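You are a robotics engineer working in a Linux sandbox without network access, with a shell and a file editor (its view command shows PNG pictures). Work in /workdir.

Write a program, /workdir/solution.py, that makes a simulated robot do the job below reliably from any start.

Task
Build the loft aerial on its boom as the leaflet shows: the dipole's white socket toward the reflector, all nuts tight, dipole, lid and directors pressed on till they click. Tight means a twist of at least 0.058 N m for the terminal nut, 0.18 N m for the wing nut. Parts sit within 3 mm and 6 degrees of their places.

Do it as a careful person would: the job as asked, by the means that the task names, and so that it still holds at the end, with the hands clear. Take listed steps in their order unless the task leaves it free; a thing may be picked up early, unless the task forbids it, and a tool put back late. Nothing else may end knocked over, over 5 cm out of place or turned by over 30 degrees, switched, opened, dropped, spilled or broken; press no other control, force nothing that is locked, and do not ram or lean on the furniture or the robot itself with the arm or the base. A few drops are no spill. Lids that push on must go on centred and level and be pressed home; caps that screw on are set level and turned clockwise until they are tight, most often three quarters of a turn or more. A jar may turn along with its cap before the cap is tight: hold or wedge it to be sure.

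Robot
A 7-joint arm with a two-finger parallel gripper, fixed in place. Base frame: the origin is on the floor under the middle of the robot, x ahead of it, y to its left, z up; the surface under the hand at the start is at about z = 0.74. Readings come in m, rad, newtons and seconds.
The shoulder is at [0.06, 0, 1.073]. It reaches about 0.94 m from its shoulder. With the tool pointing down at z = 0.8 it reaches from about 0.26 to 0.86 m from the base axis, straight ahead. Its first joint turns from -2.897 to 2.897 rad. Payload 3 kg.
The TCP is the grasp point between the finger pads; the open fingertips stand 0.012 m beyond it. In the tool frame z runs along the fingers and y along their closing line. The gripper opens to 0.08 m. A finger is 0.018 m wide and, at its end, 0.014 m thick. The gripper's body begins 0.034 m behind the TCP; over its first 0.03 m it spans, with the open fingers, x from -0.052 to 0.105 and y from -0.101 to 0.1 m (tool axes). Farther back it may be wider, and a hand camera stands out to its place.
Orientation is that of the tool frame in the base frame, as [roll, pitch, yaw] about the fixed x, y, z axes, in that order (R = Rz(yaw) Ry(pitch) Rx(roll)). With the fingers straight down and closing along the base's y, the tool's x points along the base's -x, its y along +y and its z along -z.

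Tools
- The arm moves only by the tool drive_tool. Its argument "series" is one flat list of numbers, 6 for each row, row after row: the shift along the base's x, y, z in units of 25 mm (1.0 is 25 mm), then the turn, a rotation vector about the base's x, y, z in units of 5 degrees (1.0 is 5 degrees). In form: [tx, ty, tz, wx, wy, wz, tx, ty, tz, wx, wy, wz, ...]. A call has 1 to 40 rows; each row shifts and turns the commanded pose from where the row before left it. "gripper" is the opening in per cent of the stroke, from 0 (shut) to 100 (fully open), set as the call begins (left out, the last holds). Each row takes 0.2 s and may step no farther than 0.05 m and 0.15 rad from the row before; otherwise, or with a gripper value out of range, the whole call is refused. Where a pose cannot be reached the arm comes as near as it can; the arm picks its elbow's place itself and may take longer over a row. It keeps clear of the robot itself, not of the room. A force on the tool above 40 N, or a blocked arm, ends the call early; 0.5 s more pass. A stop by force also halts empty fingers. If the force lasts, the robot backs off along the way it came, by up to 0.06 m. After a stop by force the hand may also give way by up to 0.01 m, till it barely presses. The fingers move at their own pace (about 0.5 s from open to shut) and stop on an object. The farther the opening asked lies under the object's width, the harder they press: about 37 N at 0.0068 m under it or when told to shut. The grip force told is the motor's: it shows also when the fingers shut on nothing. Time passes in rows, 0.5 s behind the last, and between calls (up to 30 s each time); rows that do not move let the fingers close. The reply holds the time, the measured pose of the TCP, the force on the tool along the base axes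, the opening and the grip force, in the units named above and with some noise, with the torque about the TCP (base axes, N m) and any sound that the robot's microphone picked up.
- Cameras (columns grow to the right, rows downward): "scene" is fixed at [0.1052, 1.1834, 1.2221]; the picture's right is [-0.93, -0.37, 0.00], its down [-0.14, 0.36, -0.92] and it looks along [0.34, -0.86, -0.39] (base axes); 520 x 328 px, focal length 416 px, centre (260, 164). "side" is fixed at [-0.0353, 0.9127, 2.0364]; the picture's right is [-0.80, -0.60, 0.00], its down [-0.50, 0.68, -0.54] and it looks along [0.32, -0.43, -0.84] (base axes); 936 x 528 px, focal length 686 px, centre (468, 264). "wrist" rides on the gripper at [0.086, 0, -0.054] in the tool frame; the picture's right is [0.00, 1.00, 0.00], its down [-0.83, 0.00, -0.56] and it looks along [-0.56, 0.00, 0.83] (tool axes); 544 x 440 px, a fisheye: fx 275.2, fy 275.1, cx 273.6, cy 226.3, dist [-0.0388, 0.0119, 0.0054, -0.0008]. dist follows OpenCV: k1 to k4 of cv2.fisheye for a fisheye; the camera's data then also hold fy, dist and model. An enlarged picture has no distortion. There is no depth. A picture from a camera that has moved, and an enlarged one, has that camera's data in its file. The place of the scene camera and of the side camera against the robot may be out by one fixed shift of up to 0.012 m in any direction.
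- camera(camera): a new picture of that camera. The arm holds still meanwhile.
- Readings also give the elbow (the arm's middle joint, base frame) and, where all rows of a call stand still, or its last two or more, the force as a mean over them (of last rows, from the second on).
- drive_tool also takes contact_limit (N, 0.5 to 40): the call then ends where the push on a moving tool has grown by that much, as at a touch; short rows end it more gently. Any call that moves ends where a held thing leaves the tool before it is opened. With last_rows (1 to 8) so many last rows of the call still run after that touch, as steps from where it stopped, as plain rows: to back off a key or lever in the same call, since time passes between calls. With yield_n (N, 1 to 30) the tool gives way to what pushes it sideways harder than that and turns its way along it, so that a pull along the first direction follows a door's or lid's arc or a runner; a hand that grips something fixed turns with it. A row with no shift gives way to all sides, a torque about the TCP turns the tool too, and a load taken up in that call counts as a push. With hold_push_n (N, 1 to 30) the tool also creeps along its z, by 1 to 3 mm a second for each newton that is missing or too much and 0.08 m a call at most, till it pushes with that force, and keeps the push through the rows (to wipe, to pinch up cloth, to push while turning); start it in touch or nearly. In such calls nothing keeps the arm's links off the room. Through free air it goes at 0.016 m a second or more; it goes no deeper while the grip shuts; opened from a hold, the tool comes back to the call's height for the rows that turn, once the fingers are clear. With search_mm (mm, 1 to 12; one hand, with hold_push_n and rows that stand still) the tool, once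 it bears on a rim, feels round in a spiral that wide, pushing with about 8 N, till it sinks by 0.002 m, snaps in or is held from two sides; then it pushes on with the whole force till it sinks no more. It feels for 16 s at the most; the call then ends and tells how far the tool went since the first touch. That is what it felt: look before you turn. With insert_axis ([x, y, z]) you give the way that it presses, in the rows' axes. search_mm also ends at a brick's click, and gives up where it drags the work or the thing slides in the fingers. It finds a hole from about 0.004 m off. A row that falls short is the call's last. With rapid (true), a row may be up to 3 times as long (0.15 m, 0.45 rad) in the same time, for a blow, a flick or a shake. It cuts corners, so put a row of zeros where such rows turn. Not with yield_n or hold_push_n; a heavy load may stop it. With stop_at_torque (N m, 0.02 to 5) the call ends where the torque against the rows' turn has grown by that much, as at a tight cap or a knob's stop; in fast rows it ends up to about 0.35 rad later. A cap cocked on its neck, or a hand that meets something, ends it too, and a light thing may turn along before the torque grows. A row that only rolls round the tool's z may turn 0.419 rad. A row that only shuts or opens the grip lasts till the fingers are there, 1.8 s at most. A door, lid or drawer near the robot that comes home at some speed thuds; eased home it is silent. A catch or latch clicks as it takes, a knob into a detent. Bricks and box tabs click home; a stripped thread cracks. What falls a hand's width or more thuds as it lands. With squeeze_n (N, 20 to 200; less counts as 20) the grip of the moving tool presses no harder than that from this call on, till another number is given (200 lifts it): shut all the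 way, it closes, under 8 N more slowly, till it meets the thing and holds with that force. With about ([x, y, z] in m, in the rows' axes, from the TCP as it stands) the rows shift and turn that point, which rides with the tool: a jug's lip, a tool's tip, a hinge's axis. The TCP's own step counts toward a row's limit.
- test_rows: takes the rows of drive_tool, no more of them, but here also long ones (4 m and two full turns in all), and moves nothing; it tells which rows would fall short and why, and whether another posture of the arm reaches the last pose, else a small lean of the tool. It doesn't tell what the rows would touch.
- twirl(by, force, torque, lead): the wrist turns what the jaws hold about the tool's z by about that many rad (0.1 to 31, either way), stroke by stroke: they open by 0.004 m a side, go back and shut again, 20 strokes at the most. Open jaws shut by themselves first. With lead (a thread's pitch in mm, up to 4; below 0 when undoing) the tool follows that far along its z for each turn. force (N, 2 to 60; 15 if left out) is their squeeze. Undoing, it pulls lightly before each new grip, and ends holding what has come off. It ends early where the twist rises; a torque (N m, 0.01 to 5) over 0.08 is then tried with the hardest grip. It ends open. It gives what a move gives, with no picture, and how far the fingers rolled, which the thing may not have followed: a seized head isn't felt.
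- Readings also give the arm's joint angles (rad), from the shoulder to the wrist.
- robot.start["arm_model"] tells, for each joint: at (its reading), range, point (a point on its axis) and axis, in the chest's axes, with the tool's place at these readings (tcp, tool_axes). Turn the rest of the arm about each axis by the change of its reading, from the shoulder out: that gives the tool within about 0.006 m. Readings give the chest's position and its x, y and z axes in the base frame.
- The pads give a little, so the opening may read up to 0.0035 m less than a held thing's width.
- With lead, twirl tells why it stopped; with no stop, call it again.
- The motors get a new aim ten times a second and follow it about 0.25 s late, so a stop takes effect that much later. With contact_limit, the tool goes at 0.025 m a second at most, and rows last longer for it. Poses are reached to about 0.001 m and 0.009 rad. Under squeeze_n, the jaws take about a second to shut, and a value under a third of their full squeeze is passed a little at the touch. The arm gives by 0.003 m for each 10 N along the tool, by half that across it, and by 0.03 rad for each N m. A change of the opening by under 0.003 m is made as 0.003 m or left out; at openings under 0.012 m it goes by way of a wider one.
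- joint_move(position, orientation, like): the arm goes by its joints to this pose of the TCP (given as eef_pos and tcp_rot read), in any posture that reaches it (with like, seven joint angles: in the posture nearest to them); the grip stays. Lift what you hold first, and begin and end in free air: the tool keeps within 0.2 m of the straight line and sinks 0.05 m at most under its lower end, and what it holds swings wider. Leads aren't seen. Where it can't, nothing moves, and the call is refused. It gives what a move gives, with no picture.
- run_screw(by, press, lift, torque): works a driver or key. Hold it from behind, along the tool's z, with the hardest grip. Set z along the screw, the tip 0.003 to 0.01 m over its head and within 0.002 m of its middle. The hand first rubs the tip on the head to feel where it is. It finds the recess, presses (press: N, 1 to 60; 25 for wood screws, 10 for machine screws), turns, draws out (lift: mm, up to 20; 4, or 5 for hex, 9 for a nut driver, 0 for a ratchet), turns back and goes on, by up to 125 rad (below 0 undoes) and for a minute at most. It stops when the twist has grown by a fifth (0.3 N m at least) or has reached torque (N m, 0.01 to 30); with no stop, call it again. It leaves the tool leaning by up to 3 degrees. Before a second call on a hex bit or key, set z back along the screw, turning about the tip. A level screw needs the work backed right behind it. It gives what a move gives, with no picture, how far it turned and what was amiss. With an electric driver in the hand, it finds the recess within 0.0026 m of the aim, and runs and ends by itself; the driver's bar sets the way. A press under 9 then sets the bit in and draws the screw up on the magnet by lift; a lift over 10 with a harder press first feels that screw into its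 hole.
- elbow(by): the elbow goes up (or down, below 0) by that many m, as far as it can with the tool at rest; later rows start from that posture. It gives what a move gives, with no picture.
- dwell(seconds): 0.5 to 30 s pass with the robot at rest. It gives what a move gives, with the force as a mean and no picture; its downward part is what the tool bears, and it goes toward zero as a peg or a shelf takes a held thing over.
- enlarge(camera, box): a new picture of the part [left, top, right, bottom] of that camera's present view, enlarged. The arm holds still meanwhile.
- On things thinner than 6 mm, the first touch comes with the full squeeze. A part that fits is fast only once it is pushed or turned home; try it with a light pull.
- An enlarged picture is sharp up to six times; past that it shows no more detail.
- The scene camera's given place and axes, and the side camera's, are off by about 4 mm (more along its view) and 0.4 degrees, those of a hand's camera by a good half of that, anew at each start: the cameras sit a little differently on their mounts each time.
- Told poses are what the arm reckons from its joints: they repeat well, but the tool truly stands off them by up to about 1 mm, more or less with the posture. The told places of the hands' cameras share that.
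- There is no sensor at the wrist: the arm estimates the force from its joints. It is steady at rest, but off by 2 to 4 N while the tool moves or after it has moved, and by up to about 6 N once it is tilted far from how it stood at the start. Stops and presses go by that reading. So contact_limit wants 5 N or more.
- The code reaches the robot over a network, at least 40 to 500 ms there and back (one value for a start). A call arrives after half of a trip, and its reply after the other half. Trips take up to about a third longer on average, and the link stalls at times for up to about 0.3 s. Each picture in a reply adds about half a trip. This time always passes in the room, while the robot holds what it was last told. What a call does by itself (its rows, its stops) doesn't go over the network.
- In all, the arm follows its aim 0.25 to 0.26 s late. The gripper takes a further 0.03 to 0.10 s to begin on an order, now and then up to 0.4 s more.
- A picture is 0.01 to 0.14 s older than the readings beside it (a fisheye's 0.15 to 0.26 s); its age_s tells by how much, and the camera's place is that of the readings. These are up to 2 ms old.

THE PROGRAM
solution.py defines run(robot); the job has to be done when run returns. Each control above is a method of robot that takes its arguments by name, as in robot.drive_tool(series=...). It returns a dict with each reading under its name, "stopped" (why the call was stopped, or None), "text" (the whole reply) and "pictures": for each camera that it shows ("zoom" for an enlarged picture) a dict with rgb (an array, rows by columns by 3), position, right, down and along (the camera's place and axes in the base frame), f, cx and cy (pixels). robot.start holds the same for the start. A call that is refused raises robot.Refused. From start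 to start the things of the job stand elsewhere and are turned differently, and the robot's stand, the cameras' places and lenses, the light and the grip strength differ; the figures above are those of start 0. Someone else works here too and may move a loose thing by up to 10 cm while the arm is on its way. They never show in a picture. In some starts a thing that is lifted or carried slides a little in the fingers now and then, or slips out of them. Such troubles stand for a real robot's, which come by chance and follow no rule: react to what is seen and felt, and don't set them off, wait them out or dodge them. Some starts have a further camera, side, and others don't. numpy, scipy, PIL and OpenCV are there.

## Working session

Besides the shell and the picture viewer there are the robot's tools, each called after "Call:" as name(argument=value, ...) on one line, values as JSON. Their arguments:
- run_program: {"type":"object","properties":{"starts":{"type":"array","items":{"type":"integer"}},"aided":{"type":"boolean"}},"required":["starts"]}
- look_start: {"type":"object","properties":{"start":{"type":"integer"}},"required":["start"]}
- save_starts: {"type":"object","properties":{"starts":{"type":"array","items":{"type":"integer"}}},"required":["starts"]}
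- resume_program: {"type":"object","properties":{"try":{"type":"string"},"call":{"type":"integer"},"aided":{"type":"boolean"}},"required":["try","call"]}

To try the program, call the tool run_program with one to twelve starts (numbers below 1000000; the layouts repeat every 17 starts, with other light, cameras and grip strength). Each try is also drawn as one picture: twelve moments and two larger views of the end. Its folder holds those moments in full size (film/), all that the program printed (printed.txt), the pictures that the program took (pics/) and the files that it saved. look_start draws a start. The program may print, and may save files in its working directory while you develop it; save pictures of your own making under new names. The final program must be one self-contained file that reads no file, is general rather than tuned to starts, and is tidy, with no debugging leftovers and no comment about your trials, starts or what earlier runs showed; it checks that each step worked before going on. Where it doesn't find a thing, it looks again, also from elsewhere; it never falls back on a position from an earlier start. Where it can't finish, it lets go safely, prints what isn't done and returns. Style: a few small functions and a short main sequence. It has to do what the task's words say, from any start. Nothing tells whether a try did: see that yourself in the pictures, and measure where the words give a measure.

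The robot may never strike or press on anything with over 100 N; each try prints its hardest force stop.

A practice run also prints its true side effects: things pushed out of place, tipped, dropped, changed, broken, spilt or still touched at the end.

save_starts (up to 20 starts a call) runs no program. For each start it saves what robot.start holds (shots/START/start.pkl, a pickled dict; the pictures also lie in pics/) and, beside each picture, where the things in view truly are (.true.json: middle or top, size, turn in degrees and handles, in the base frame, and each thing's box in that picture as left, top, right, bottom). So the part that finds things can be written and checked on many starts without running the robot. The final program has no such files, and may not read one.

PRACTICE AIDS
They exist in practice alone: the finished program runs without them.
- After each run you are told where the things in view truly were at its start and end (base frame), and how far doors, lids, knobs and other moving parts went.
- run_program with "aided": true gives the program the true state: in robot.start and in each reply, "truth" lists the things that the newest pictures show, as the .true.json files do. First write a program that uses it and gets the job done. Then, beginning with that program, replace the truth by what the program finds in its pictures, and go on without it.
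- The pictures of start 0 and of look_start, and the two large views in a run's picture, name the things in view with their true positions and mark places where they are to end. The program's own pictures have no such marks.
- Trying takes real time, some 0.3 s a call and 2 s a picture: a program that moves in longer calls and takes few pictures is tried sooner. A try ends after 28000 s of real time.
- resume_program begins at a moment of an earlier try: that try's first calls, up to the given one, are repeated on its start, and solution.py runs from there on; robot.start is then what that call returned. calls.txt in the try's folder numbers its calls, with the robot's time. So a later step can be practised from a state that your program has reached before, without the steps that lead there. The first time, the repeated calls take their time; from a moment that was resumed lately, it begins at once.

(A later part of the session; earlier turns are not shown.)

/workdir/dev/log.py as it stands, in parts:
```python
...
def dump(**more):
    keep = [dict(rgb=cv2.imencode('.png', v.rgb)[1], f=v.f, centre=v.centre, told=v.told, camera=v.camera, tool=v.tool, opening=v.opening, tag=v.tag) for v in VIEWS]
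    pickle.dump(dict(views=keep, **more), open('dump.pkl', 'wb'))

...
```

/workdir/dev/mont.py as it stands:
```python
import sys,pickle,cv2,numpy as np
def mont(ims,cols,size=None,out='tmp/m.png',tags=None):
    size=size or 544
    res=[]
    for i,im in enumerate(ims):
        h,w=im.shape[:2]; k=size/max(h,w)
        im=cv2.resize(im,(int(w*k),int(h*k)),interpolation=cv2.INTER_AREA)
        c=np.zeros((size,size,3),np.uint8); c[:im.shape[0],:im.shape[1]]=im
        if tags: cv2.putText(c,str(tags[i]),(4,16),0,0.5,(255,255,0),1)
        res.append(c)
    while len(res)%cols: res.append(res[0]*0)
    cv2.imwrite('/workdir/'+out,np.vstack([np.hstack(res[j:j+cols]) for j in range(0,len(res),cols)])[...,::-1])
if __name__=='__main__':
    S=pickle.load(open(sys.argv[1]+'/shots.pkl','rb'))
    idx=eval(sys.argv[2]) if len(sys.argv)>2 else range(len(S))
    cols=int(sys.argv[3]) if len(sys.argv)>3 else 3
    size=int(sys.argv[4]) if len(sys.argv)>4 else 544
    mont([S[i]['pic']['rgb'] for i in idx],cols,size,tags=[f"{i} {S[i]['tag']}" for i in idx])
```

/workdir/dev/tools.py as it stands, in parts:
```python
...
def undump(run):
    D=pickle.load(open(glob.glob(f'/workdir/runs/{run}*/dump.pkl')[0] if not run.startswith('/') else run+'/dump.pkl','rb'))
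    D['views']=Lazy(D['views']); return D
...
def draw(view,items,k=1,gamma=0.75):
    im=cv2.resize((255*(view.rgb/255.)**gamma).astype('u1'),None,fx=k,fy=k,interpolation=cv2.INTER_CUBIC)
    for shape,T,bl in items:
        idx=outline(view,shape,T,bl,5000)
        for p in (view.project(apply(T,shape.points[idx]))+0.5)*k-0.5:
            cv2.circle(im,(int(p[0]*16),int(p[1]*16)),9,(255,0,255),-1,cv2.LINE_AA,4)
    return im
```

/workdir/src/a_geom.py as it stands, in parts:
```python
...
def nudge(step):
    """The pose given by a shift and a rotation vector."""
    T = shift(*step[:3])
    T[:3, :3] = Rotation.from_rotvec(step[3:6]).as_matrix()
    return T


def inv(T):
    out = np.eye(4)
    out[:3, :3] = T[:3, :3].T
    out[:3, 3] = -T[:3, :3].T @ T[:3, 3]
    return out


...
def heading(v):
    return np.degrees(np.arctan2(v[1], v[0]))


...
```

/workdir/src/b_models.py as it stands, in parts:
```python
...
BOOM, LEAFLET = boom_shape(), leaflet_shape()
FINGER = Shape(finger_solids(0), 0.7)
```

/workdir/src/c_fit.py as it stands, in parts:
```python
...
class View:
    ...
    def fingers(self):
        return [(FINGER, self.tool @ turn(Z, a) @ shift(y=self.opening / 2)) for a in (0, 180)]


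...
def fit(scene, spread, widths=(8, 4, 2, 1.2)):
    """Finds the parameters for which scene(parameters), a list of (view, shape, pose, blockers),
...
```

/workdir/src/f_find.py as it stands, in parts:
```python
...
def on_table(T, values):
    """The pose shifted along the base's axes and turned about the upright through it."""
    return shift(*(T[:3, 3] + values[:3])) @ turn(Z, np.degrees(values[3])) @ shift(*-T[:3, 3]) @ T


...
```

View /workdir/tmp/m.png

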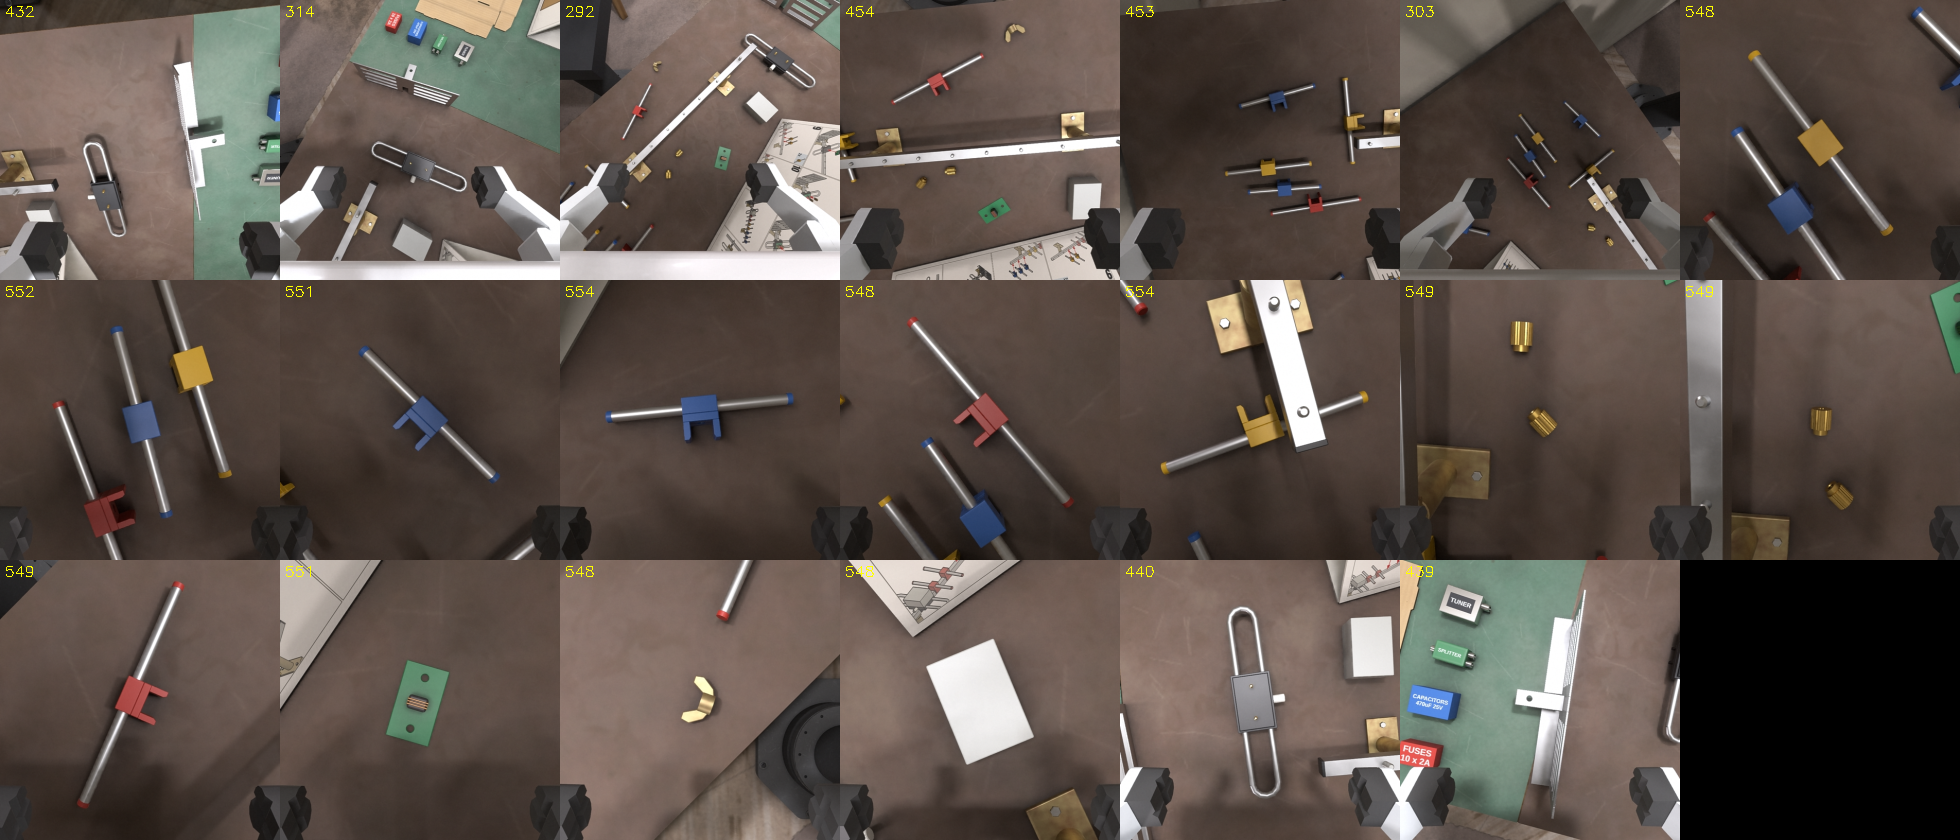

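Call:
run_program(starts=[204,207,208,209,210,211,212,213], aided=true)

```text
start 204: the program ran to its end; ended at 147 s after 92 calls; force stops 0; side effects: none; picture: runs/011_start204/film.png
truly, at the start (base frame, m): matching board middle [0.544, 0.032, 0.747], turned -45.0 degrees; reflector screen middle [0.462, 0.713, 0.785], turned -107.0 degrees; long director middle [0.391, -0.052, 0.75], turned -16.0 degrees; long director middle [0.733, 0.018, 0.75], turned -90.0 degrees; medium director middle [0.249, -0.042, 0.75], turned 173.0 degrees; medium director middle [0.459, -0.124, 0.754], turned 1.0 degrees; short director middle [0.302, -0.142, 0.754], turned -3.0 degrees; short director middle [0.607, -0.085, 0.754], turned -7.0 degrees; short director middle [0.317, 0.117, 0.75], turned 36.0 degrees; folded dipole middle [0.399, 0.481, 0.758], turned -28.0 degrees; terminal nut middle [0.5, 0.134, 0.747], turned 5.0 degrees; terminal nut middle [0.459, 0.262, 0.747], turned 123.0 degrees; junction lid middle [0.312, 0.272, 0.755], turned -29.0 degrees; wing nut middle [0.534, 0.407, 0.747], turned -113.0 degrees; aerial leaflet middle [0.687, 0.34, 0.873], turned -95.0 degrees
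truly, at the end (base frame, m): matching board middle [0.544, 0.032, 0.747], turned -45.0 degrees; reflector screen middle [0.462, 0.713, 0.785], turned -107.0 degrees; long director middle [0.391, -0.052, 0.75], turned -16.0 degrees; long director middle [0.733, 0.018, 0.75], turned -90.0 degrees; medium director middle [0.249, -0.042, 0.75], turned 173.0 degrees; medium director middle [0.459, -0.124, 0.754], turned 1.0 degrees; short director middle [0.302, -0.142, 0.754], turned -3.0 degrees; short director middle [0.607, -0.085, 0.754], turned -7.0 degrees; short director middle [0.317, 0.117, 0.75], turned 36.0 degrees; folded dipole middle [0.399, 0.481, 0.758], turned -28.0 degrees; terminal nut middle [0.5, 0.134, 0.747], turned 5.0 degrees; terminal nut middle [0.459, 0.262, 0.747], turned 123.0 degrees; junction lid middle [0.312, 0.272, 0.755], turned -29.0 degrees; wing nut middle [0.534, 0.407, 0.747], turned -113.0 degrees; aerial leaflet middle [0.687, 0.34, 0.873], turned -95.0 degrees

start 207: the program ran to its end; ended at 152 s after 94 calls; force stops 0; side effects: none; picture: runs/011_start207/film.png
truly, at the start (base frame, m): matching board middle [0.37, 0.529, 0.747], turned 139.0 degrees; reflector screen middle [0.081, 0.827, 0.785], turned -63.0 degrees; long director middle [0.624, 0.08, 0.75], turned -135.0 degrees; long director middle [0.722, 0.407, 0.75], turned -5.0 degrees; medium director middle [0.454, 0.193, 0.75], turned -41.0 degrees; medium director middle [0.709, 0.246, 0.75], turned -141.0 degrees; short director middle [0.264, 0.304, 0.75], turned -83.0 degrees; short director middle [0.494, 0.408, 0.75], turned -108.0 degrees; short director middle [0.597, -0.012, 0.75], turned -147.0 degrees; folded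 dipole middle [0.079, 0.606, 0.758], turned -61.0 degrees; terminal nut middle [0.127, 0.458, 0.747], turned -92.0 degrees; terminal nut middle [0.531, 0.053, 0.747], turned 140.0 degrees; junction lid middle [0.214, 0.403, 0.755], turned 146.0 degrees; wing nut middle [0.35, 0.63, 0.747], turned -87.0 degrees
truly, at the end (base frame, m): matching board middle [0.37, 0.529, 0.747], turned 139.0 degrees; reflector screen middle [0.081, 0.827, 0.785], turned -63.0 degrees; long director middle [0.624, 0.08, 0.75], turned -135.0 degrees; long director middle [0.722, 0.407, 0.75], turned -5.0 degrees; medium director middle [0.454, 0.193, 0.75], turned -41.0 degrees; medium director middle [0.709, 0.246, 0.75], turned -141.0 degrees; short director middle [0.264, 0.304, 0.75], turned -83.0 degrees; short director middle [0.494, 0.408, 0.75], turned -108.0 degrees; short director middle [0.597, -0.012, 0.75], turned -147.0 degrees; folded dipole middle [0.079, 0.606, 0.758], turned -61.0 degrees; terminal nut middle [0.127, 0.458, 0.747], turned -92.0 degrees; terminal nut middle [0.531, 0.053, 0.747], turned 140.0 degrees; junction lid middle [0.214, 0.403, 0.755], turned 146.0 degrees; wing nut middle [0.35, 0.63, 0.747], turned -87.0 degrees; aerial leaflet middle [0.528, 0.653, 0.873], turned -48.0 degrees

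start 208: the program ran to its end; ended at 130 s after 92 calls; force stops 0; side effects: none; picture: runs/011_start208/film.png
truly, at the start (base frame, m): matching board middle [0.407, 0.51, 0.747], turned -69.0 degrees; reflector screen middle [-0.04, 0.802, 0.785], turned 144.0 degrees; long director middle [0.596, 0.267, 0.754], turned 69.0 degrees; long director middle [0.471, 0.132, 0.75], turned -135.0 degrees; medium director middle [0.315, 0.267, 0.75], turned 37.0 degrees; medium director middle [0.567, 0.174, 0.75], turned 50.0 degrees; short director middle [0.43, 0.328, 0.754], turned 77.0 degrees; short director middle [0.677, 0.495, 0.75], turned -153.0 degrees; short director middle [0.351, 0.544, 0.75], turned 132.0 degrees; folded dipole middle [0.267, 0.691, 0.758], turned -125.0 degrees; terminal nut middle [0.202, 0.382, 0.747], turned -176.0 degrees; terminal nut middle [0.25, 0.527, 0.747], turned 94.0 degrees; junction lid middle [0.282, 0.411, 0.755], turned -154.0 degrees; wing nut middle [0.021, 0.587, 0.747], turned -161.0 degrees
truly, at the end (base frame, m): matching board middle [0.407, 0.51, 0.747], turned -69.0 degrees; reflector screen middle [-0.04, 0.802, 0.785], turned 144.0 degrees; long director middle [0.596, 0.267, 0.754], turned 69.0 degrees; long director middle [0.471, 0.132, 0.75], turned -135.0 degrees; medium director middle [0.315, 0.267, 0.75], turned 37.0 degrees; medium director middle [0.567, 0.174, 0.75], turned 50.0 degrees; short director middle [0.43, 0.328, 0.754], turned 77.0 degrees; short director middle [0.677, 0.495, 0.75], turned -153.0 degrees; short director middle [0.351, 0.544, 0.75], turned 132.0 degrees; folded dipole middle [0.267, 0.691, 0.758], turned -125.0 degrees; terminal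 nut middle [0.202, 0.382, 0.747], turned -176.0 degrees; terminal nut middle [0.25, 0.527, 0.747], turned 94.0 degrees; junction lid middle [0.282, 0.411, 0.755], turned -154.0 degrees; wing nut middle [0.021, 0.587, 0.747], turned -161.0 degrees; aerial leaflet middle [0.491, 0.775, 0.873], turned -57.0 degrees

start 209: the program ran to its end; ended at 153 s after 90 calls; force stops 0; side effects: none; picture: runs/011_start209/film.png
truly, at the start (base frame, m): matching board middle [0.331, 0.56, 0.747], turned -15.0 degrees; reflector screen middle [-0.025, 0.671, 0.785], turned 47.0 degrees; long director middle [0.571, 0.115, 0.75], turned 55.0 degrees; long director middle [0.746, 0.324, 0.75], turned 178.0 degrees; medium director middle [0.485, 0.066, 0.754], turned 51.0 degrees; medium director middle [0.621, 0.247, 0.754], turned 29.0 degrees; short director middle [0.468, 0.24, 0.75], turned -44.0 degrees; short director middle [0.622, 0.413, 0.75], turned -26.0 degrees; short director middle [0.367, 0.304, 0.75], turned -74.0 degrees; folded dipole middle [0.174, 0.778, 0.758], turned -61.0 degrees; terminal nut middle [0.258, 0.338, 0.747], turned 103.0 degrees; terminal nut middle [0.372, 0.463, 0.747], turned -131.0 degrees; junction lid middle [0.315, 0.424, 0.755], turned -125.0 degrees; wing nut middle [0.109, 0.539, 0.747], turned 69.0 degrees
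truly, at the end (base frame, m): matching board middle [0.331, 0.56, 0.747], turned -15.0 degrees; reflector screen middle [-0.025, 0.671, 0.785], turned 47.0 degrees; long director middle [0.571, 0.115, 0.75], turned 55.0 degrees; long director middle [0.746, 0.324, 0.75], turned 178.0 degrees; medium director middle [0.485, 0.066, 0.754], turned 51.0 degrees; medium director middle [0.621, 0.247, 0.754], turned 29.0 degrees; short director middle [0.468, 0.24, 0.75], turned -44.0 degrees; short director middle [0.622, 0.413, 0.75], turned -26.0 degrees; short director middle [0.367, 0.304, 0.75], turned -74.0 degrees; folded dipole middle [0.174, 0.778, 0.758], turned -61.0 degrees; terminal nut middle [0.258, 0.338, 0.747], turned 103.0 degrees; terminal nut middle [0.372, 0.463, 0.747], turned -131.0 degrees; junction lid middle [0.315, 0.424, 0.755], turned -125.0 degrees; wing nut middle [0.109, 0.539, 0.747], turned 69.0 degrees; aerial leaflet middle [0.506, 0.674, 0.873], turned -45.0 degrees

start 210: the program ran to its end; ended at 170 s after 94 calls; force stops 0; side effects: none; picture: runs/011_start210/film.png
truly, at the start (base frame, m): matching board middle [0.415, 0.031, 0.747], turned -98.0 degrees; reflector screen middle [0.648, 0.53, 0.785], turned -98.0 degrees; long director middle [0.649, 0.047, 0.75], turned 31.0 degrees; long director middle [0.628, -0.316, 0.75], turned 1.0 degrees; medium director middle [0.399, -0.368, 0.75], turned 178.0 degrees; medium director middle [0.516, -0.321, 0.75], turned -3.0 degrees; short director middle [0.459, -0.331, 0.754], turned -2.0 degrees; short director middle [0.783, -0.221, 0.75], turned -124.0 degrees; short director middle [0.407, -0.175, 0.75], turned 176.0 degrees; folded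 dipole middle [0.644, 0.267, 0.758], turned 27.0 degrees; terminal nut middle [0.48, -0.125, 0.747], turned 120.0 degrees; terminal nut middle [0.651, -0.127, 0.747], turned -93.0 degrees; junction lid middle [0.429, 0.13, 0.755], turned 138.0 degrees; wing nut middle [0.474, 0.382, 0.747], turned 58.0 degrees
truly, at the end (base frame, m): matching board middle [0.415, 0.031, 0.747], turned -98.0 degrees; reflector screen middle [0.648, 0.53, 0.785], turned -98.0 degrees; long director middle [0.649, 0.047, 0.75], turned 31.0 degrees; long director middle [0.628, -0.316, 0.75], turned 1.0 degrees; medium director middle [0.399, -0.368, 0.75], turned 178.0 degrees; medium director middle [0.516, -0.321, 0.75], turned -3.0 degrees; short director middle [0.459, -0.331, 0.754], turned -2.0 degrees; short director middle [0.783, -0.221, 0.75], turned -124.0 degrees; short director middle [0.407, -0.175, 0.75], turned 176.0 degrees; folded dipole middle [0.644, 0.267, 0.758], turned 27.0 degrees; terminal nut middle [0.48, -0.125, 0.747], turned 120.0 degrees; terminal nut middle [0.651, -0.127, 0.747], turned -93.0 degrees; junction lid middle [0.429, 0.13, 0.755], turned 138.0 degrees; wing nut middle [0.474, 0.382, 0.747], turned 58.0 degrees; aerial leaflet middle [0.881, 0.149, 0.873], turned -84.0 degrees

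start 211: the program ran to its end; ended at 167 s after 92 calls; force stops 0; side effects: none; picture: runs/011_start211/film.png
truly, at the start (base frame, m): matching board middle [0.442, 0.209, 0.747], turned -156.0 degrees; reflector screen middle [0.271, 0.706, 0.785], turned -21.0 degrees; long director middle [0.556, 0.015, 0.75], turned -140.0 degrees; long director middle [0.664, 0.224, 0.75], turned -131.0 degrees; medium director middle [0.593, -0.105, 0.75], turned 41.0 degrees; medium director middle [0.755, 0.004, 0.75], turned 33.0 degrees; short director middle [0.71, -0.053, 0.75], turned -144.0 degrees; short director middle [0.813, 0.035, 0.75], turned 46.0 degrees; short director middle [0.541, 0.174, 0.75], turned -39.0 degrees; folded dipole middle [0.268, 0.481, 0.758], turned 130.0 degrees; terminal nut middle [0.821, 0.157, 0.747], turned 109.0 degrees; terminal nut middle [0.581, 0.316, 0.747], turned -81.0 degrees; junction lid middle [0.463, 0.325, 0.755], turned -85.0 degrees; wing nut middle [0.449, 0.041, 0.747], turned 159.0 degrees
truly, at the end (base frame, m): matching board middle [0.442, 0.209, 0.747], turned -156.0 degrees; reflector screen middle [0.271, 0.706, 0.785], turned -21.0 degrees; long director middle [0.556, 0.015, 0.75], turned -140.0 degrees; long director middle [0.664, 0.224, 0.75], turned -131.0 degrees; medium director middle [0.593, -0.105, 0.75], turned 41.0 degrees; medium director middle [0.755, 0.004, 0.75], turned 33.0 degrees; short director middle [0.71, -0.053, 0.75], turned -144.0 degrees; short director middle [0.813, 0.035, 0.75], turned 46.0 degrees; short director middle [0.541, 0.174, 0.75], turned -39.0 degrees; folded dipole middle [0.268, 0.481, 0.758], turned 130.0 degrees; terminal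 nut middle [0.821, 0.157, 0.747], turned 109.0 degrees; terminal nut middle [0.581, 0.316, 0.747], turned -81.0 degrees; junction lid middle [0.463, 0.325, 0.755], turned -85.0 degrees; wing nut middle [0.449, 0.041, 0.747], turned 159.0 degrees; aerial leaflet middle [0.711, 0.422, 0.873], turned -45.0 degrees

start 212: the program ran to its end; ended at 134 s after 94 calls; force stops 1, the hardest at 40 N; side effects: none; picture: runs/011_start212/film.png
truly, at the start (base frame, m): matching board middle [0.324, 0.602, 0.747], turned 74.0 degrees; reflector screen middle [-0.022, 0.831, 0.785], turned 154.0 degrees; long director middle [0.614, 0.141, 0.75], turned 165.0 degrees; long director middle [0.824, 0.354, 0.75], turned 115.0 degrees; medium director middle [0.456, 0.088, 0.75], turned 54.0 degrees; medium director middle [0.256, 0.446, 0.75], turned 9.0 degrees; short director middle [0.514, 0.221, 0.75], turned 139.0 degrees; short director middle [0.554, 0.384, 0.75], turned 151.0 degrees; short director middle [0.36, 0.283, 0.75], turned -155.0 degrees; folded dipole middle [0.051, 0.724, 0.758], turned 141.0 degrees; terminal nut middle [0.085, 0.506, 0.747], turned -14.0 degrees; terminal nut middle [0.488, 0.264, 0.747], turned 113.0 degrees; junction lid middle [0.214, 0.713, 0.755], turned 43.0 degrees; wing nut middle [0.094, 0.583, 0.747], turned -84.0 degrees
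truly, at the end (base frame, m): matching board middle [0.324, 0.602, 0.747], turned 74.0 degrees; reflector screen middle [-0.022, 0.831, 0.785], turned 154.0 degrees; long director middle [0.614, 0.141, 0.75], turned 165.0 degrees; long director middle [0.824, 0.354, 0.75], turned 115.0 degrees; medium director middle [0.456, 0.088, 0.75], turned 54.0 degrees; medium director middle [0.256, 0.446, 0.75], turned 9.0 degrees; short director middle [0.514, 0.221, 0.75], turned 139.0 degrees; short director middle [0.554, 0.384, 0.75], turned 151.0 degrees; short director middle [0.36, 0.283, 0.75], turned -155.0 degrees; folded dipole middle [0.051, 0.724, 0.758], turned 141.0 degrees; terminal nut middle [0.085, 0.506, 0.747], turned -14.0 degrees; terminal nut middle [0.488, 0.264, 0.747], turned 113.0 degrees; junction lid middle [0.214, 0.713, 0.755], turned 43.0 degrees; wing nut middle [0.094, 0.583, 0.747], turned -84.0 degrees; aerial leaflet middle [0.55, 0.681, 0.873], turned -39.0 degrees

start 213: the program ran to its end; ended at 138 s after 93 calls; force stops 0; side effects: none; picture: runs/011_start213/film.png
truly, at the start (base frame, m): matching board middle [0.592, 0.094, 0.747], turned -68.0 degrees; reflector screen middle [0.474, 0.564, 0.785], turned -90.0 degrees; long director middle [0.516, -0.318, 0.75], turned -151.0 degrees; long director middle [0.657, -0.25, 0.75], turned -9.0 degrees; medium director middle [0.407, -0.268, 0.754], turned 6.0 degrees; medium director middle [0.592, -0.117, 0.75], turned -86.0 degrees; short director middle [0.59, -0.012, 0.75], turned 150.0 degrees; short director middle [0.608, -0.224, 0.754], turned 1.0 degrees; short director middle [0.409, -0.102, 0.75], turned -29.0 degrees; folded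 dipole middle [0.582, 0.383, 0.758], turned -161.0 degrees; terminal nut middle [0.442, 0.3, 0.747], turned 23.0 degrees; terminal nut middle [0.337, -0.079, 0.747], turned 84.0 degrees; junction lid middle [0.451, 0.097, 0.755], turned -108.0 degrees; wing nut middle [0.349, 0.25, 0.747], turned -9.0 degrees; aerial leaflet middle [0.784, 0.082, 0.873], turned -91.0 degrees
truly, at the end (base frame, m): matching board middle [0.592, 0.094, 0.747], turned -68.0 degrees; reflector screen middle [0.474, 0.564, 0.785], turned -90.0 degrees; long director middle [0.516, -0.318, 0.75], turned -151.0 degrees; long director middle [0.657, -0.25, 0.75], turned -9.0 degrees; medium director middle [0.407, -0.268, 0.754], turned 6.0 degrees; medium director middle [0.592, -0.117, 0.75], turned -86.0 degrees; short director middle [0.59, -0.012, 0.75], turned 150.0 degrees; short director middle [0.608, -0.224, 0.754], turned 1.0 degrees; short director middle [0.409, -0.102, 0.75], turned -29.0 degrees; folded dipole middle [0.582, 0.383, 0.758], turned -161.0 degrees; terminal nut middle [0.442, 0.3, 0.747], turned 23.0 degrees; terminal nut middle [0.337, -0.079, 0.747], turned 84.0 degrees; junction lid middle [0.451, 0.097, 0.755], turned -108.0 degrees; wing nut middle [0.349, 0.25, 0.747], turned -9.0 degrees; aerial leaflet middle [0.784, 0.082, 0.873], turned -91.0 degrees
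```

Call:
run_program(starts=[214,215,216,217,218,219,220], aided=true)

```text
start 214: the program ran to its end; ended at 165 s after 95 calls; force stops 0; side effects: none; picture: runs/012_start214/film.png
truly, at the start (base frame, m): matching board middle [0.398, 0.57, 0.747], turned -17.0 degrees; reflector screen middle [-0.06, 0.82, 0.785], turned 115.0 degrees; long director middle [0.505, 0.169, 0.754], turned 25.0 degrees; long director middle [0.753, 0.382, 0.75], turned 149.0 degrees; medium director middle [0.452, 0.026, 0.75], turned -123.0 degrees; medium director middle [0.499, 0.281, 0.754], turned 46.0 degrees; short director middle [0.451, 0.464, 0.75], turned -40.0 degrees; short director middle [0.592, 0.265, 0.754], turned 43.0 degrees; short director middle [0.278, 0.253, 0.75], turned 102.0 degrees; folded dipole middle [0.052, 0.691, 0.758], turned 122.0 degrees; terminal nut middle [0.332, 0.145, 0.747], turned 129.0 degrees; terminal nut middle [0.291, 0.39, 0.747], turned 115.0 degrees; junction lid middle [0.266, 0.604, 0.755], turned 129.0 degrees; wing nut middle [0.249, 0.438, 0.747], turned 111.0 degrees; aerial leaflet middle [0.51, 0.684, 0.873], turned -43.0 degrees
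truly, at the end (base frame, m): matching board middle [0.398, 0.57, 0.747], turned -17.0 degrees; reflector screen middle [-0.06, 0.82, 0.785], turned 115.0 degrees; long director middle [0.505, 0.169, 0.754], turned 25.0 degrees; long director middle [0.753, 0.382, 0.75], turned 149.0 degrees; medium director middle [0.452, 0.026, 0.75], turned -123.0 degrees; medium director middle [0.499, 0.281, 0.754], turned 46.0 degrees; short director middle [0.451, 0.464, 0.75], turned -40.0 degrees; short director middle [0.592, 0.265, 0.754], turned 43.0 degrees; short director middle [0.278, 0.253, 0.75], turned 102.0 degrees; folded dipole middle [0.052, 0.691, 0.758], turned 122.0 degrees; terminal nut middle [0.332, 0.145, 0.747], turned 129.0 degrees; terminal nut middle [0.291, 0.39, 0.747], turned 115.0 degrees; junction lid middle [0.266, 0.604, 0.755], turned 129.0 degrees; wing nut middle [0.249, 0.438, 0.747], turned 111.0 degrees; aerial leaflet middle [0.51, 0.684, 0.873], turned -43.0 degrees

start 215: the program ran to its end; ended at 145 s after 96 calls; force stops 0; side effects: none; picture: runs/012_start215/film.png
truly, at the start (base frame, m): matching board middle [0.382, -0.485, 0.747], turned 139.0 degrees; reflector screen middle [0.361, 0.279, 0.785], turned -134.0 degrees; long director middle [0.477, -0.572, 0.754], turned 4.0 degrees; long director middle [0.662, -0.618, 0.75], turned -93.0 degrees; medium director middle [0.302, -0.52, 0.754], turned -5.0 degrees; medium director middle [0.531, -0.506, 0.75], turned 180.0 degrees; short director middle [0.387, -0.625, 0.75], turned -140.0 degrees; short director middle [0.363, -0.303, 0.75], turned -66.0 degrees; short director middle [0.647, -0.4, 0.75], turned 118.0 degrees;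 folded dipole middle [0.495, -0.089, 0.758], turned 164.0 degrees; terminal nut middle [0.515, -0.259, 0.747], turned 132.0 degrees; terminal nut middle [0.402, -0.409, 0.747], turned -128.0 degrees; junction lid middle [0.605, -0.256, 0.755], turned -10.0 degrees; wing nut middle [0.335, 0.013, 0.747], turned -111.0 degrees
truly, at the end (base frame, m): matching board middle [0.382, -0.485, 0.747], turned 139.0 degrees; reflector screen middle [0.361, 0.279, 0.785], turned -134.0 degrees; long director middle [0.477, -0.572, 0.754], turned 4.0 degrees; long director middle [0.662, -0.618, 0.75], turned -93.0 degrees; medium director middle [0.302, -0.52, 0.754], turned -5.0 degrees; medium director middle [0.531, -0.506, 0.75], turned 180.0 degrees; short director middle [0.387, -0.625, 0.75], turned -140.0 degrees; short director middle [0.363, -0.303, 0.75], turned -66.0 degrees; short director middle [0.647, -0.4, 0.75], turned 118.0 degrees; folded dipole middle [0.495, -0.089, 0.758], turned 164.0 degrees; terminal nut middle [0.515, -0.259, 0.747], turned 132.0 degrees; terminal nut middle [0.402, -0.409, 0.747], turned -128.0 degrees; junction lid middle [0.605, -0.256, 0.755], turned -10.0 degrees; wing nut middle [0.335, 0.013, 0.747], turned -111.0 degrees; aerial leaflet middle [0.77, -0.106, 0.873], turned -96.0 degrees

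start 216: the program ran to its end; ended at 135 s after 93 calls; force stops 1, the hardest at 40 N; side effects: none; picture: runs/012_start216/film.png
truly, at the start (base frame, m): matching board middle [0.463, 0.367, 0.747], turned -83.0 degrees; reflector screen middle [0.132, 0.756, 0.785], turned 149.0 degrees; long director middle [0.559, -0.088, 0.75], turned -136.0 degrees; long director middle [0.787, 0.227, 0.75], turned -13.0 degrees; medium director middle [0.593, 0.106, 0.75], turned -135.0 degrees; medium director middle [0.655, 0.117, 0.754], turned 51.0 degrees; short director middle [0.589, 0.322, 0.75], turned -82.0 degrees; short director middle [0.714, 0.137, 0.75], turned -140.0 degrees; short director middle [0.5, 0.08, 0.754], turned 36.0 degrees; folded dipole middle [0.165, 0.598, 0.758], turned -44.0 degrees; terminal nut middle [0.466, 0.039, 0.747], turned 59.0 degrees; terminal nut middle [0.393, 0.204, 0.747], turned -77.0 degrees; junction lid middle [0.182, 0.337, 0.755], turned 21.0 degrees; wing nut middle [0.319, 0.386, 0.747], turned -31.0 degrees; aerial leaflet middle [0.575, 0.614, 0.873], turned -40.0 degrees
truly, at the end (base frame, m): matching board middle [0.463, 0.367, 0.747], turned -83.0 degrees; reflector screen middle [0.132, 0.756, 0.785], turned 149.0 degrees; long director middle [0.559, -0.088, 0.75], turned -136.0 degrees; long director middle [0.787, 0.227, 0.75], turned -13.0 degrees; medium director middle [0.593, 0.106, 0.75], turned -135.0 degrees; medium director middle [0.655, 0.117, 0.754], turned 51.0 degrees; short director middle [0.589, 0.322, 0.75], turned -82.0 degrees; short director middle [0.714, 0.137, 0.75], turned -140.0 degrees; short director middle [0.5, 0.08, 0.754], turned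 36.0 degrees; folded dipole middle [0.165, 0.598, 0.758], turned -44.0 degrees; terminal nut middle [0.466, 0.039, 0.747], turned 59.0 degrees; terminal nut middle [0.393, 0.204, 0.747], turned -77.0 degrees; junction lid middle [0.182, 0.337, 0.755], turned 21.0 degrees; wing nut middle [0.319, 0.386, 0.747], turned -31.0 degrees; aerial leaflet middle [0.575, 0.614, 0.873], turned -40.0 degrees

start 217: the program ran to its end; ended at 146 s after 100 calls; force stops 0; side effects: none; picture: runs/012_start217/film.png
truly, at the start (base frame, m): matching board middle [0.64, 0.139, 0.747], turned -116.0 degrees; reflector screen middle [0.721, 0.631, 0.785], turned 112.0 degrees; long director middle [0.656, 0.012, 0.75], turned 34.0 degrees; long director middle [0.891, -0.323, 0.75], turned 162.0 degrees; medium director middle [0.553, -0.255, 0.75], turned -176.0 degrees; medium director middle [0.786, -0.307, 0.75], turned -157.0 degrees; short director middle [0.605, -0.19, 0.754], turned 0.0 degrees; short director middle [0.781, 0.118, 0.75], turned -158.0 degrees; short director middle [0.721, -0.12, 0.75], turned -106.0 degrees; folded dipole middle [0.715, 0.447, 0.758], turned 81.0 degrees; terminal nut middle [0.818, 0.244, 0.747], turned -174.0 degrees; terminal nut middle [0.674, -0.234, 0.747], turned -171.0 degrees; junction lid middle [0.611, 0.252, 0.755], turned 147.0 degrees; wing nut middle [0.536, 0.28, 0.747], turned -10.0 degrees
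truly, at the end (base frame, m): matching board middle [0.64, 0.139, 0.747], turned -116.0 degrees; reflector screen middle [0.721, 0.631, 0.785], turned 112.0 degrees; long director middle [0.656, 0.012, 0.75], turned 34.0 degrees; long director middle [0.891, -0.323, 0.75], turned 162.0 degrees; medium director middle [0.553, -0.255, 0.75], turned -176.0 degrees; medium director middle [0.786, -0.307, 0.75], turned -157.0 degrees; short director middle [0.605, -0.19, 0.754], turned 0.0 degrees; short director middle [0.781, 0.118, 0.75], turned -158.0 degrees; short director middle [0.721, -0.12, 0.75], turned -106.0 degrees; folded dipole middle [0.715, 0.447, 0.758], turned 81.0 degrees; terminal nut middle [0.818, 0.244, 0.747], turned -174.0 degrees; junction lid middle [0.611, 0.252, 0.755], turned 147.0 degrees; wing nut middle [0.536, 0.28, 0.747], turned -10.0 degrees; aerial leaflet middle [0.997, 0.045, 0.873], turned -101.0 degrees

start 218: the program ran to its end; ended at 138 s after 93 calls; force stops 0; side effects: none; picture: runs/012_start218/film.png
truly, at the start (base frame, m): matching board middle [0.236, 0.313, 0.747], turned 111.0 degrees; reflector screen middle [0.097, 0.819, 0.785], turned 140.0 degrees; long director middle [0.541, 0.189, 0.75], turned -170.0 degrees; long director middle [0.737, 0.386, 0.75], turned -82.0 degrees; medium director middle [0.477, 0.088, 0.75], turned 55.0 degrees; medium director middle [0.517, 0.356, 0.75], turned 40.0 degrees; short director middle [0.381, 0.29, 0.75], turned -145.0 degrees; short director middle [0.632, 0.238, 0.75], turned -130.0 degrees; short director middle [0.631, 0.435, 0.75], turned -50.0 degrees; folded dipole middle [0.389, 0.605, 0.758], turned 52.0 degrees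; terminal nut middle [0.312, 0.359, 0.747], turned -59.0 degrees; terminal nut middle [0.368, 0.227, 0.747], turned -41.0 degrees; junction lid middle [0.188, 0.438, 0.755], turned -132.0 degrees; wing nut middle [0.296, 0.47, 0.747], turned 89.0 degrees
truly, at the end (base frame, m): matching board middle [0.236, 0.313, 0.747], turned 111.0 degrees; reflector screen middle [0.097, 0.819, 0.785], turned 140.0 degrees; long director middle [0.541, 0.189, 0.75], turned -170.0 degrees; long director middle [0.737, 0.386, 0.75], turned -82.0 degrees; medium director middle [0.477, 0.088, 0.75], turned 55.0 degrees; medium director middle [0.517, 0.356, 0.75], turned 40.0 degrees; short director middle [0.381, 0.29, 0.75], turned -145.0 degrees; short director middle [0.632, 0.238, 0.75], turned -130.0 degrees; short director middle [0.631, 0.435, 0.75], turned -50.0 degrees; folded dipole middle [0.389, 0.605, 0.758], turned 52.0 degrees; terminal nut middle [0.312, 0.359, 0.747], turned -59.0 degrees; terminal nut middle [0.368, 0.227, 0.747], turned -41.0 degrees; junction lid middle [0.188, 0.438, 0.755], turned -132.0 degrees; wing nut middle [0.296, 0.47, 0.747], turned 89.0 degrees; aerial leaflet middle [0.543, 0.725, 0.873], turned -41.0 degrees

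start 219: the program ran to its end; ended at 144 s after 92 calls; force stops 0; side effects: none; picture: runs/012_start219/film.png
truly, at the start (base frame, m): matching board middle [0.66, 0.248, 0.747], turned -177.0 degrees; reflector screen middle [0.496, 0.706, 0.785], turned -79.0 degrees; long director middle [0.541, -0.131, 0.754], turned -5.0 degrees; long director middle [0.879, -0.109, 0.75], turned -159.0 degrees; medium director middle [0.408, -0.118, 0.75], turned 11.0 degrees; medium director middle [0.749, -0.192, 0.75], turned -147.0 degrees; short director middle [0.481, -0.087, 0.75], turned 175.0 degrees; short director middle [0.734, -0.024, 0.754], turned -1.0 degrees; short director middle [0.645, 0.06, 0.75], turned 127.0 degrees; folded dipole middle [0.667, 0.491, 0.758], turned 147.0 degrees; terminal nut middle [0.492, 0.035, 0.747], turned 96.0 degrees; terminal nut middle [0.598, -0.109, 0.747], turned 160.0 degrees; junction lid middle [0.527, 0.178, 0.755], turned 22.0 degrees; wing nut middle [0.437, 0.398, 0.747], turned -22.0 degrees
truly, at the end (base frame, m): matching board middle [0.66, 0.248, 0.747], turned -177.0 degrees; reflector screen middle [0.496, 0.706, 0.785], turned -79.0 degrees; long director middle [0.541, -0.131, 0.754], turned -5.0 degrees; long director middle [0.879, -0.109, 0.75], turned -159.0 degrees; medium director middle [0.408, -0.118, 0.75], turned 11.0 degrees; medium director middle [0.749, -0.192, 0.75], turned -147.0 degrees; short director middle [0.481, -0.087, 0.75], turned 175.0 degrees; short director middle [0.734, -0.024, 0.754], turned -1.0 degrees; short director middle [0.645, 0.06, 0.75], turned 127.0 degrees; folded dipole middle [0.667, 0.491, 0.758], turned 147.0 degrees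; terminal nut middle [0.492, 0.035, 0.747], turned 96.0 degrees; terminal nut middle [0.598, -0.109, 0.747], turned 160.0 degrees; junction lid middle [0.527, 0.178, 0.755], turned 22.0 degrees; wing nut middle [0.437, 0.398, 0.747], turned -22.0 degrees; aerial leaflet middle [0.896, 0.306, 0.873], turned -84.0 degrees

start 220: the program ran to its end; ended at 131 s after 91 calls; force stops 0; side effects: none; picture: runs/012_start220/film.png
truly, at the start (base frame, m): matching board middle [0.469, 0.365, 0.747], turned 56.0 degrees; reflector screen middle [0.451, 0.73, 0.785], turned 94.0 degrees; long director middle [0.396, -0.098, 0.754], turned -10.0 degrees; long director middle [0.65, -0.082, 0.75], turned -80.0 degrees; medium director middle [0.466, -0.183, 0.75], turned -175.0 degrees; medium director middle [0.489, 0.046, 0.75], turned -174.0 degrees; short director middle [0.354, 0.295, 0.75], turned 109.0 degrees; short director middle [0.57, 0.12, 0.75], turned -7.0 degrees; short director middle [0.285, -0.133, 0.75], turned -96.0 degrees; folded dipole middle [0.469, 0.591, 0.758], turned -85.0 degrees; terminal nut middle [0.276, 0.037, 0.747], turned -79.0 degrees; terminal nut middle [0.368, 0.16, 0.747], turned 170.0 degrees; junction lid middle [0.476, 0.277, 0.755], turned -74.0 degrees; wing nut middle [0.252, 0.385, 0.747], turned 32.0 degrees
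truly, at the end (base frame, m): matching board middle [0.469, 0.365, 0.747], turned 56.0 degrees; reflector screen middle [0.451, 0.73, 0.785], turned 94.0 degrees; long director middle [0.396, -0.098, 0.754], turned -10.0 degrees; long director middle [0.65, -0.082, 0.75], turned -80.0 degrees; medium director middle [0.466, -0.183, 0.75], turned -175.0 degrees; medium director middle [0.489, 0.046, 0.75], turned -174.0 degrees; short director middle [0.354, 0.295, 0.75], turned 109.0 degrees; short director middle [0.57, 0.12, 0.75], turned -7.0 degrees; short director middle [0.285, -0.133, 0.75], turned -96.0 degrees; folded dipole middle [0.469, 0.591, 0.758], turned -85.0 degrees; terminal nut middle [0.276, 0.037, 0.747], turned -79.0 degrees; terminal nut middle [0.368, 0.16, 0.747], turned 170.0 degrees; junction lid middle [0.476, 0.277, 0.755], turned -74.0 degrees; wing nut middle [0.252, 0.385, 0.747], turned 32.0 degrees; aerial leaflet middle [0.734, 0.291, 0.873], turned -93.0 degrees
```

```bash
cd /workdir && for n in 212 216; do grep -B4 -A2 -i "force\b.*stop\|stopp\|the force\|blocked" runs/01?_start$n/log.txt | cut -c1-260 | head -12; done; grep -c "no viewpoint\|Traceback\|out of reach" runs/01[0-2]*/log.txt | grep -v ":0"; python3 - <<'E'
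exec(open('/workdir/dev/tools.py').read())
for n in range(204,221):
    D=undump(f'01?_start{n}'); t=np.array(D['touch']); B=D['boom']
    z=t[t[:,1]>2.5][0,0] if (t[:,1]>2.5).any() else np.nan
    print(n,B[:3,3],round(heading(B[:3,0]),2),'touch',round(z,1),'top',round(B[2,3]+(z-12)/1000,4),'robot',inv(B)[:2,3].round(3), D['start']['chest position'], np.round(D['correction'][:3,3]*1000,1))
E
```

```text
   > 121.2 drive_tool {'series': 40} p [0.3039, 0.5392, 0.8595] F [-1.7, 1.5, -0.9] Tz -0.01 w 0.004 0.0  
   > 123.2 drive_tool {'series': 7} p [0.3338, 0.4731, 0.8454] F [-1.7, 1.4, -0.8] Tz -0.04 w 0.004 0.0  
   > 124.8 joint_move {} p [0.334, 0.473, 0.8456] F [-1.0, 0.4, -2.0] Tz 0.03 w 0.004 0.1  
   > 125.6 drive_tool {'series': 1} p [0.334, 0.4731, 0.8457] F [-1.5, -0.8, -2.4] Tz 0.04 w 0.004 0.2  
   > 126.7 drive_tool {'series': 1} p [0.3335, 0.4724, 0.832] F [-0.8, 0.7, -0.7] Tz 0.06 w 0.004 0.0 stopped in row 1: the force on the tool passed its limit at 40 N (the readings are from after the stop); the commanded pose is now the measured one ['stops so
   > 127.9 drive_tool {'series': 3} p [0.3336, 0.4725, 0.8319] F [-0.8, 0.8, -0.7] Tz 0.07 w 0.004 0.0  ['stops so far: 1, the hardest at 40 N']
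   > 129.1 drive_tool {'series': 3} p [0.3336, 0.4725, 0.8319] F [-1.2, 0.4, 1.8] Tz 0.05 w 0.004 0.1  ['stops so far: 1, the hardest at 40 N']
   > 118.3 drive_tool {'series': 1} p [0.163, 0.7331, 0.9739] F [0.8, 0.0, 1.1] Tz -0.03 w 0.08 0.1  
   > 120.6 drive_tool {'series': 4, 'gripper': 5.0} p [0.1631, 0.7331, 0.9739] F [0.9, -0.1, 1.2] Tz -0.03 w 0.0039 0.0  
   > 125.2 drive_tool {'series': 19} p [0.4027, 0.3316, 0.8447] F [1.0, 1.8, 1.6] Tz 0.0 w 0.0039 0.0  
   > 126.2 drive_tool {'series': 1} p [0.4025, 0.332, 0.8446] F [0.8, 1.6, 1.3] Tz 0.01 w 0.0039 0.2  
   > 127.4 drive_tool {'series': 1} p [0.4022, 0.3317, 0.8324] F [1.1, 2.9, 4.3] Tz 0.06 w 0.0039 0.1 stopped in row 1: the force on the tool passed its limit at 40 N (the readings are from after the stop); the commanded pose is now the measured one ['stops so
   > 128.7 drive_tool {'series': 3} p [0.4022, 0.3316, 0.8324] F [1.0, 3.0, 3.7] Tz 0.06 w 0.0039 0.1  ['stops so far: 1, the hardest at 40 N']
   > 130.1 drive_tool {'series': 3} p [0.4022, 0.3316, 0.8324] F [0.5, 2.5, 6.1] Tz 0.07 w 0.0039 0.1  ['stops so far: 1, the hardest at 40 N']
204 [0.4199 0.465  0.8195] -90.07 touch 13.3 top 0.8208 robot [ 0.465 -0.419] [0.0, 0.0002, 1.0728] [-0.6  1.8 -5.3]
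205 [0.1808 0.6262 0.8188] -44.96 touch 13.8 top 0.8206 robot [ 0.315 -0.571] [-0.0001, 0.0002, 1.073] [-1.7  1.4 -1.9]
206 [0.181  0.6262 0.8189] -44.91 touch 13.5 top 0.8204 robot [ 0.314 -0.571] [-0.0, -0.0, 1.0729] [-0.8 -0.5  2.2]
207 [0.1793 0.5546 0.817 ] -45.05 touch 15.1 top 0.8201 robot [ 0.266 -0.519] [-0.0001, 0.0, 1.0729] [-2.2 -0.4 -0.9]
208 [0.1452 0.6602 0.8187] -44.98 touch 14.0 top 0.8207 robot [ 0.364 -0.57 ] [-0.0, 0.0, 1.0731] [0.4 1.7 2.6]
209 [0.1814 0.6255 0.8185] -45.07 touch 13.8 top 0.8203 robot [ 0.315 -0.57 ] [0.0001, 0.0, 1.073] [-2.8 -1.5  1.2]
210 [0.5706 0.264  0.8186] -90.0 touch 13.7 top 0.8203 robot [ 0.264 -0.571] [-0.0001, 0.0001, 1.073] [ 1.2 -0.1 -3.4]
211 [0.323  0.4137 0.8188] -44.96 touch 13.6 top 0.8204 robot [ 0.064 -0.521] [0.0001, -0.0, 1.0729] [-0.2 -1.4 -4.1]
212 [0.1822 0.6254 0.8155] -45.09 touch 16.3 top 0.8198 robot [ 0.314 -0.571] [0.0001, 0.0001, 1.073] [ 1.4  1.6 -1.1]
213 [0.5196 0.3141 0.817 ] -89.96 touch 15.4 top 0.8204 robot [ 0.314 -0.52 ] [0.0, 0.0001, 1.0728] [-0.9  0.5 -3.9]
214 [0.1115 0.6267 0.8193] -45.12 touch 13.1 top 0.8204 robot [ 0.365 -0.521] [0.0001, 0.0001, 1.0733] [ 0.8 -0.1  1.8]
215 [0.4704 0.0141 0.8199] -90.04 touch 12.4 top 0.8203 robot [ 0.014 -0.47 ] [0.0001, -0.0, 1.073] [ 0.2 -0.  -0.1]
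216 [0.2503 0.4835 0.8148] -44.92 touch 17.6 top 0.8204 robot [ 0.164 -0.519] [-0.0001, 0.0001, 1.0728] [-0.6  2.5  1.8]
217 [0.7194 0.3653 0.8182] -90.04 touch 13.9 top 0.8201 robot [ 0.366 -0.719] [0.0, 0.0002, 1.0728] [-0.4  2.3  1.1]
218 [0.1801 0.6263 0.8189] -44.96 touch 13.4 top 0.8203 robot [ 0.315 -0.57 ] [0.0, -0.0, 1.0731] [1.9 1.7 0.7]
219 [0.5696 0.4641 0.8194] -90.04 touch 13.3 top 0.8207 robot [ 0.464 -0.569] [0.0, -0.0001, 1.0731] [ 2.2  0.7 -2.4]
220 [0.4211 0.4651 0.8184] -89.98 touch 14.0 top 0.8204 robot [ 0.465 -0.421] [0.0001, 0.0, 1.073] [-0.9 -0.8 -4.3]
```

```bash
cd /workdir && cat > dev/cal6.py <<'E'
exec(open('/workdir/dev/tools.py').read())
R=[];ims=[]
for n in range(204,221):
    D=undump(f'01?_start{n}'); V=D['views']; n0=D['n0']; t=np.array(D['touch'])
    z=t[t[:,1]>2.5][0,0]; top=D['boom'][2,3]+(z-12)/1000
    views=V[n0:n0+6]; fingers=V[n0+6:n0+8]; B=D['b0'].copy(); B[2,3]=top
    def scene(p):
        for v in views+fingers: v.camera=v.told@nudge(p[4:10])
        boom=on_table(B,p)
        return [(v,BOOM,boom,v.fingers()) for v in views]
    p,s=fit(scene,(0.01,0.01,1e-6,0.02)+(0.004,)*3+(0.005,)*3,(10,6,3,1.5,1,1))
    def fs(q): return [(v,FINGER,v.tool@nudge(q)@inv(v.tool)@T,[]) for v in fingers for _,T in v.fingers()]
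    q,s2=fit(fs,(.002,)*3+(1e-6,1e-6,.005),(6,3,1.5,1,1))
    b=on_table(B,p)
    print(n,round(s,2),(b[:3,3]*1000).round(1),round(heading(b[:3,0]),2),(p[4:]*1000).round(1),'|',round(s2,2),(q[[0,1,2,5]]*1000).round(2))
    R.append(q); pickle.dump((b,nudge(p[4:])),open(f'tmp/cal{n}.pkl','wb'))
    if n in (212,216,207,215): ims+=[draw(v,[(FINGER,T,[]) for vv,_,T,_ in fs(q) if vv is v]) for v in fingers]
print(np.mean(R,0)*1000,np.std(R,0)*1000)
mont(ims,4,400)
E
python3 dev/cal6.py
```

```text
204 0.92 [419.8 465.  820.8] -90.07 [-0.   2.5 -6.4  9.3 -4.9 -3.2] | 0.44 [ 0.08  0.48 -1.32 -0.03]
205 0.9 [180.8 626.2 820.6] -44.96 [-0.9  3.9 -2.5  2.6 -5.   2.2] | 0.31 [-1.03  0.77 -0.2  -2.55]
206 0.87 [181.  626.1 820.4] -44.91 [-0.1  0.8  1.1  5.2 -2.5  1.1] | 0.42 [-0.36  0.41 -1.41 -3.66]
207 0.87 [179.6 554.1 820.1] -45.0 [ 4.7  1.1 -4.6  0.7  3.9 -2.9] | 0.32 [ 1.01  0.26 -1.86 -0.07]
208 0.9 [145.2 660.2 820.7] -44.98 [ 1.   3.1  1.2  2.8 -3.2 -3.3] | 0.27 [-0.3   0.46 -0.7  -1.43]
209 0.92 [181.3 625.5 820.3] -45.06 [-3.   1.7  1.2 -1.1  3.9 -6.5] | 0.29 [-0.23  0.95 -0.23 -5.03]
210 0.92 [570.6 264.  820.3] -90.0 [ 0.5  1.5 -4.3  2.8 -3.2 -2.3] | 0.41 [-0.64 -0.53 -1.49 -0.  ]
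211 0.91 [323.  413.7 820.4] -44.96 [ 0.2  0.  -5.1  3.8 -0.9 -1.1] | 0.34 [-0.51  0.31 -1.4  -0.  ]
212 0.95 [182.2 625.5 819.8] -45.09 [-2.2  0.4 -6.6  4.1  0.5 -0.3] | 0.4 [-0.48 -0.4  -1.48 -3.51]
213 0.91 [519.6 314.2 820.4] -89.96 [-1.6  2.5 -6.6 -1.3 -2.2 -0.3] | 0.43 [-0.51 -0.81 -1.65 -3.32]
214 0.93 [111.5 626.7 820.4] -45.12 [ 1.8  0.9  1.  -0.3  1.8  2.8] | 0.43 [-0.35  0.74 -1.17 -2.08]
215 0.9 [470.4  14.1 820.3] -90.04 [-0.7  0.8 -0.3  4.5  2.  -1.3] | 0.34 [-0.48 -0.74 -0.39 -0.12]
216 0.9 [250.3 483.6 820.4] -44.92 [-1.5  5.  -3.2 -1.2 -0.6  1.6] | 0.34 [ 0.61 -0.8  -0.92 -3.18]
217 0.89 [719.4 365.3 820.1] -90.04 [-0.4  3.9  0.   4.7 -1.2  1.8] | 0.31 [ 0.31  0.6  -0.62 -1.09]
218 0.91 [180.1 626.3 820.3] -44.96 [ 1.8  2.6 -0.3  7.8 -5.1  1. ] | 0.35 [ 0.2   0.04 -1.32 -4.1 ]
219 0.91 [569.6 464.1 820.7] -90.04 [ 1.6  1.3 -3.5  3.7 -0.4  3.9] | 0.37 [ 0.14 -0.5  -1.3   0.42]
220 0.89 [421.  465.1 820.4] -89.97 [-0.6  1.6 -5.1  5.  -1.6 -1.4] | 0.35 [-1.29  0.24 -0.03 -2.52]
[-0.2256  0.0875 -1.0287 -0.      0.     -1.8986] [0.5524 0.5753 0.5456 0.     0.     1.6854]
```

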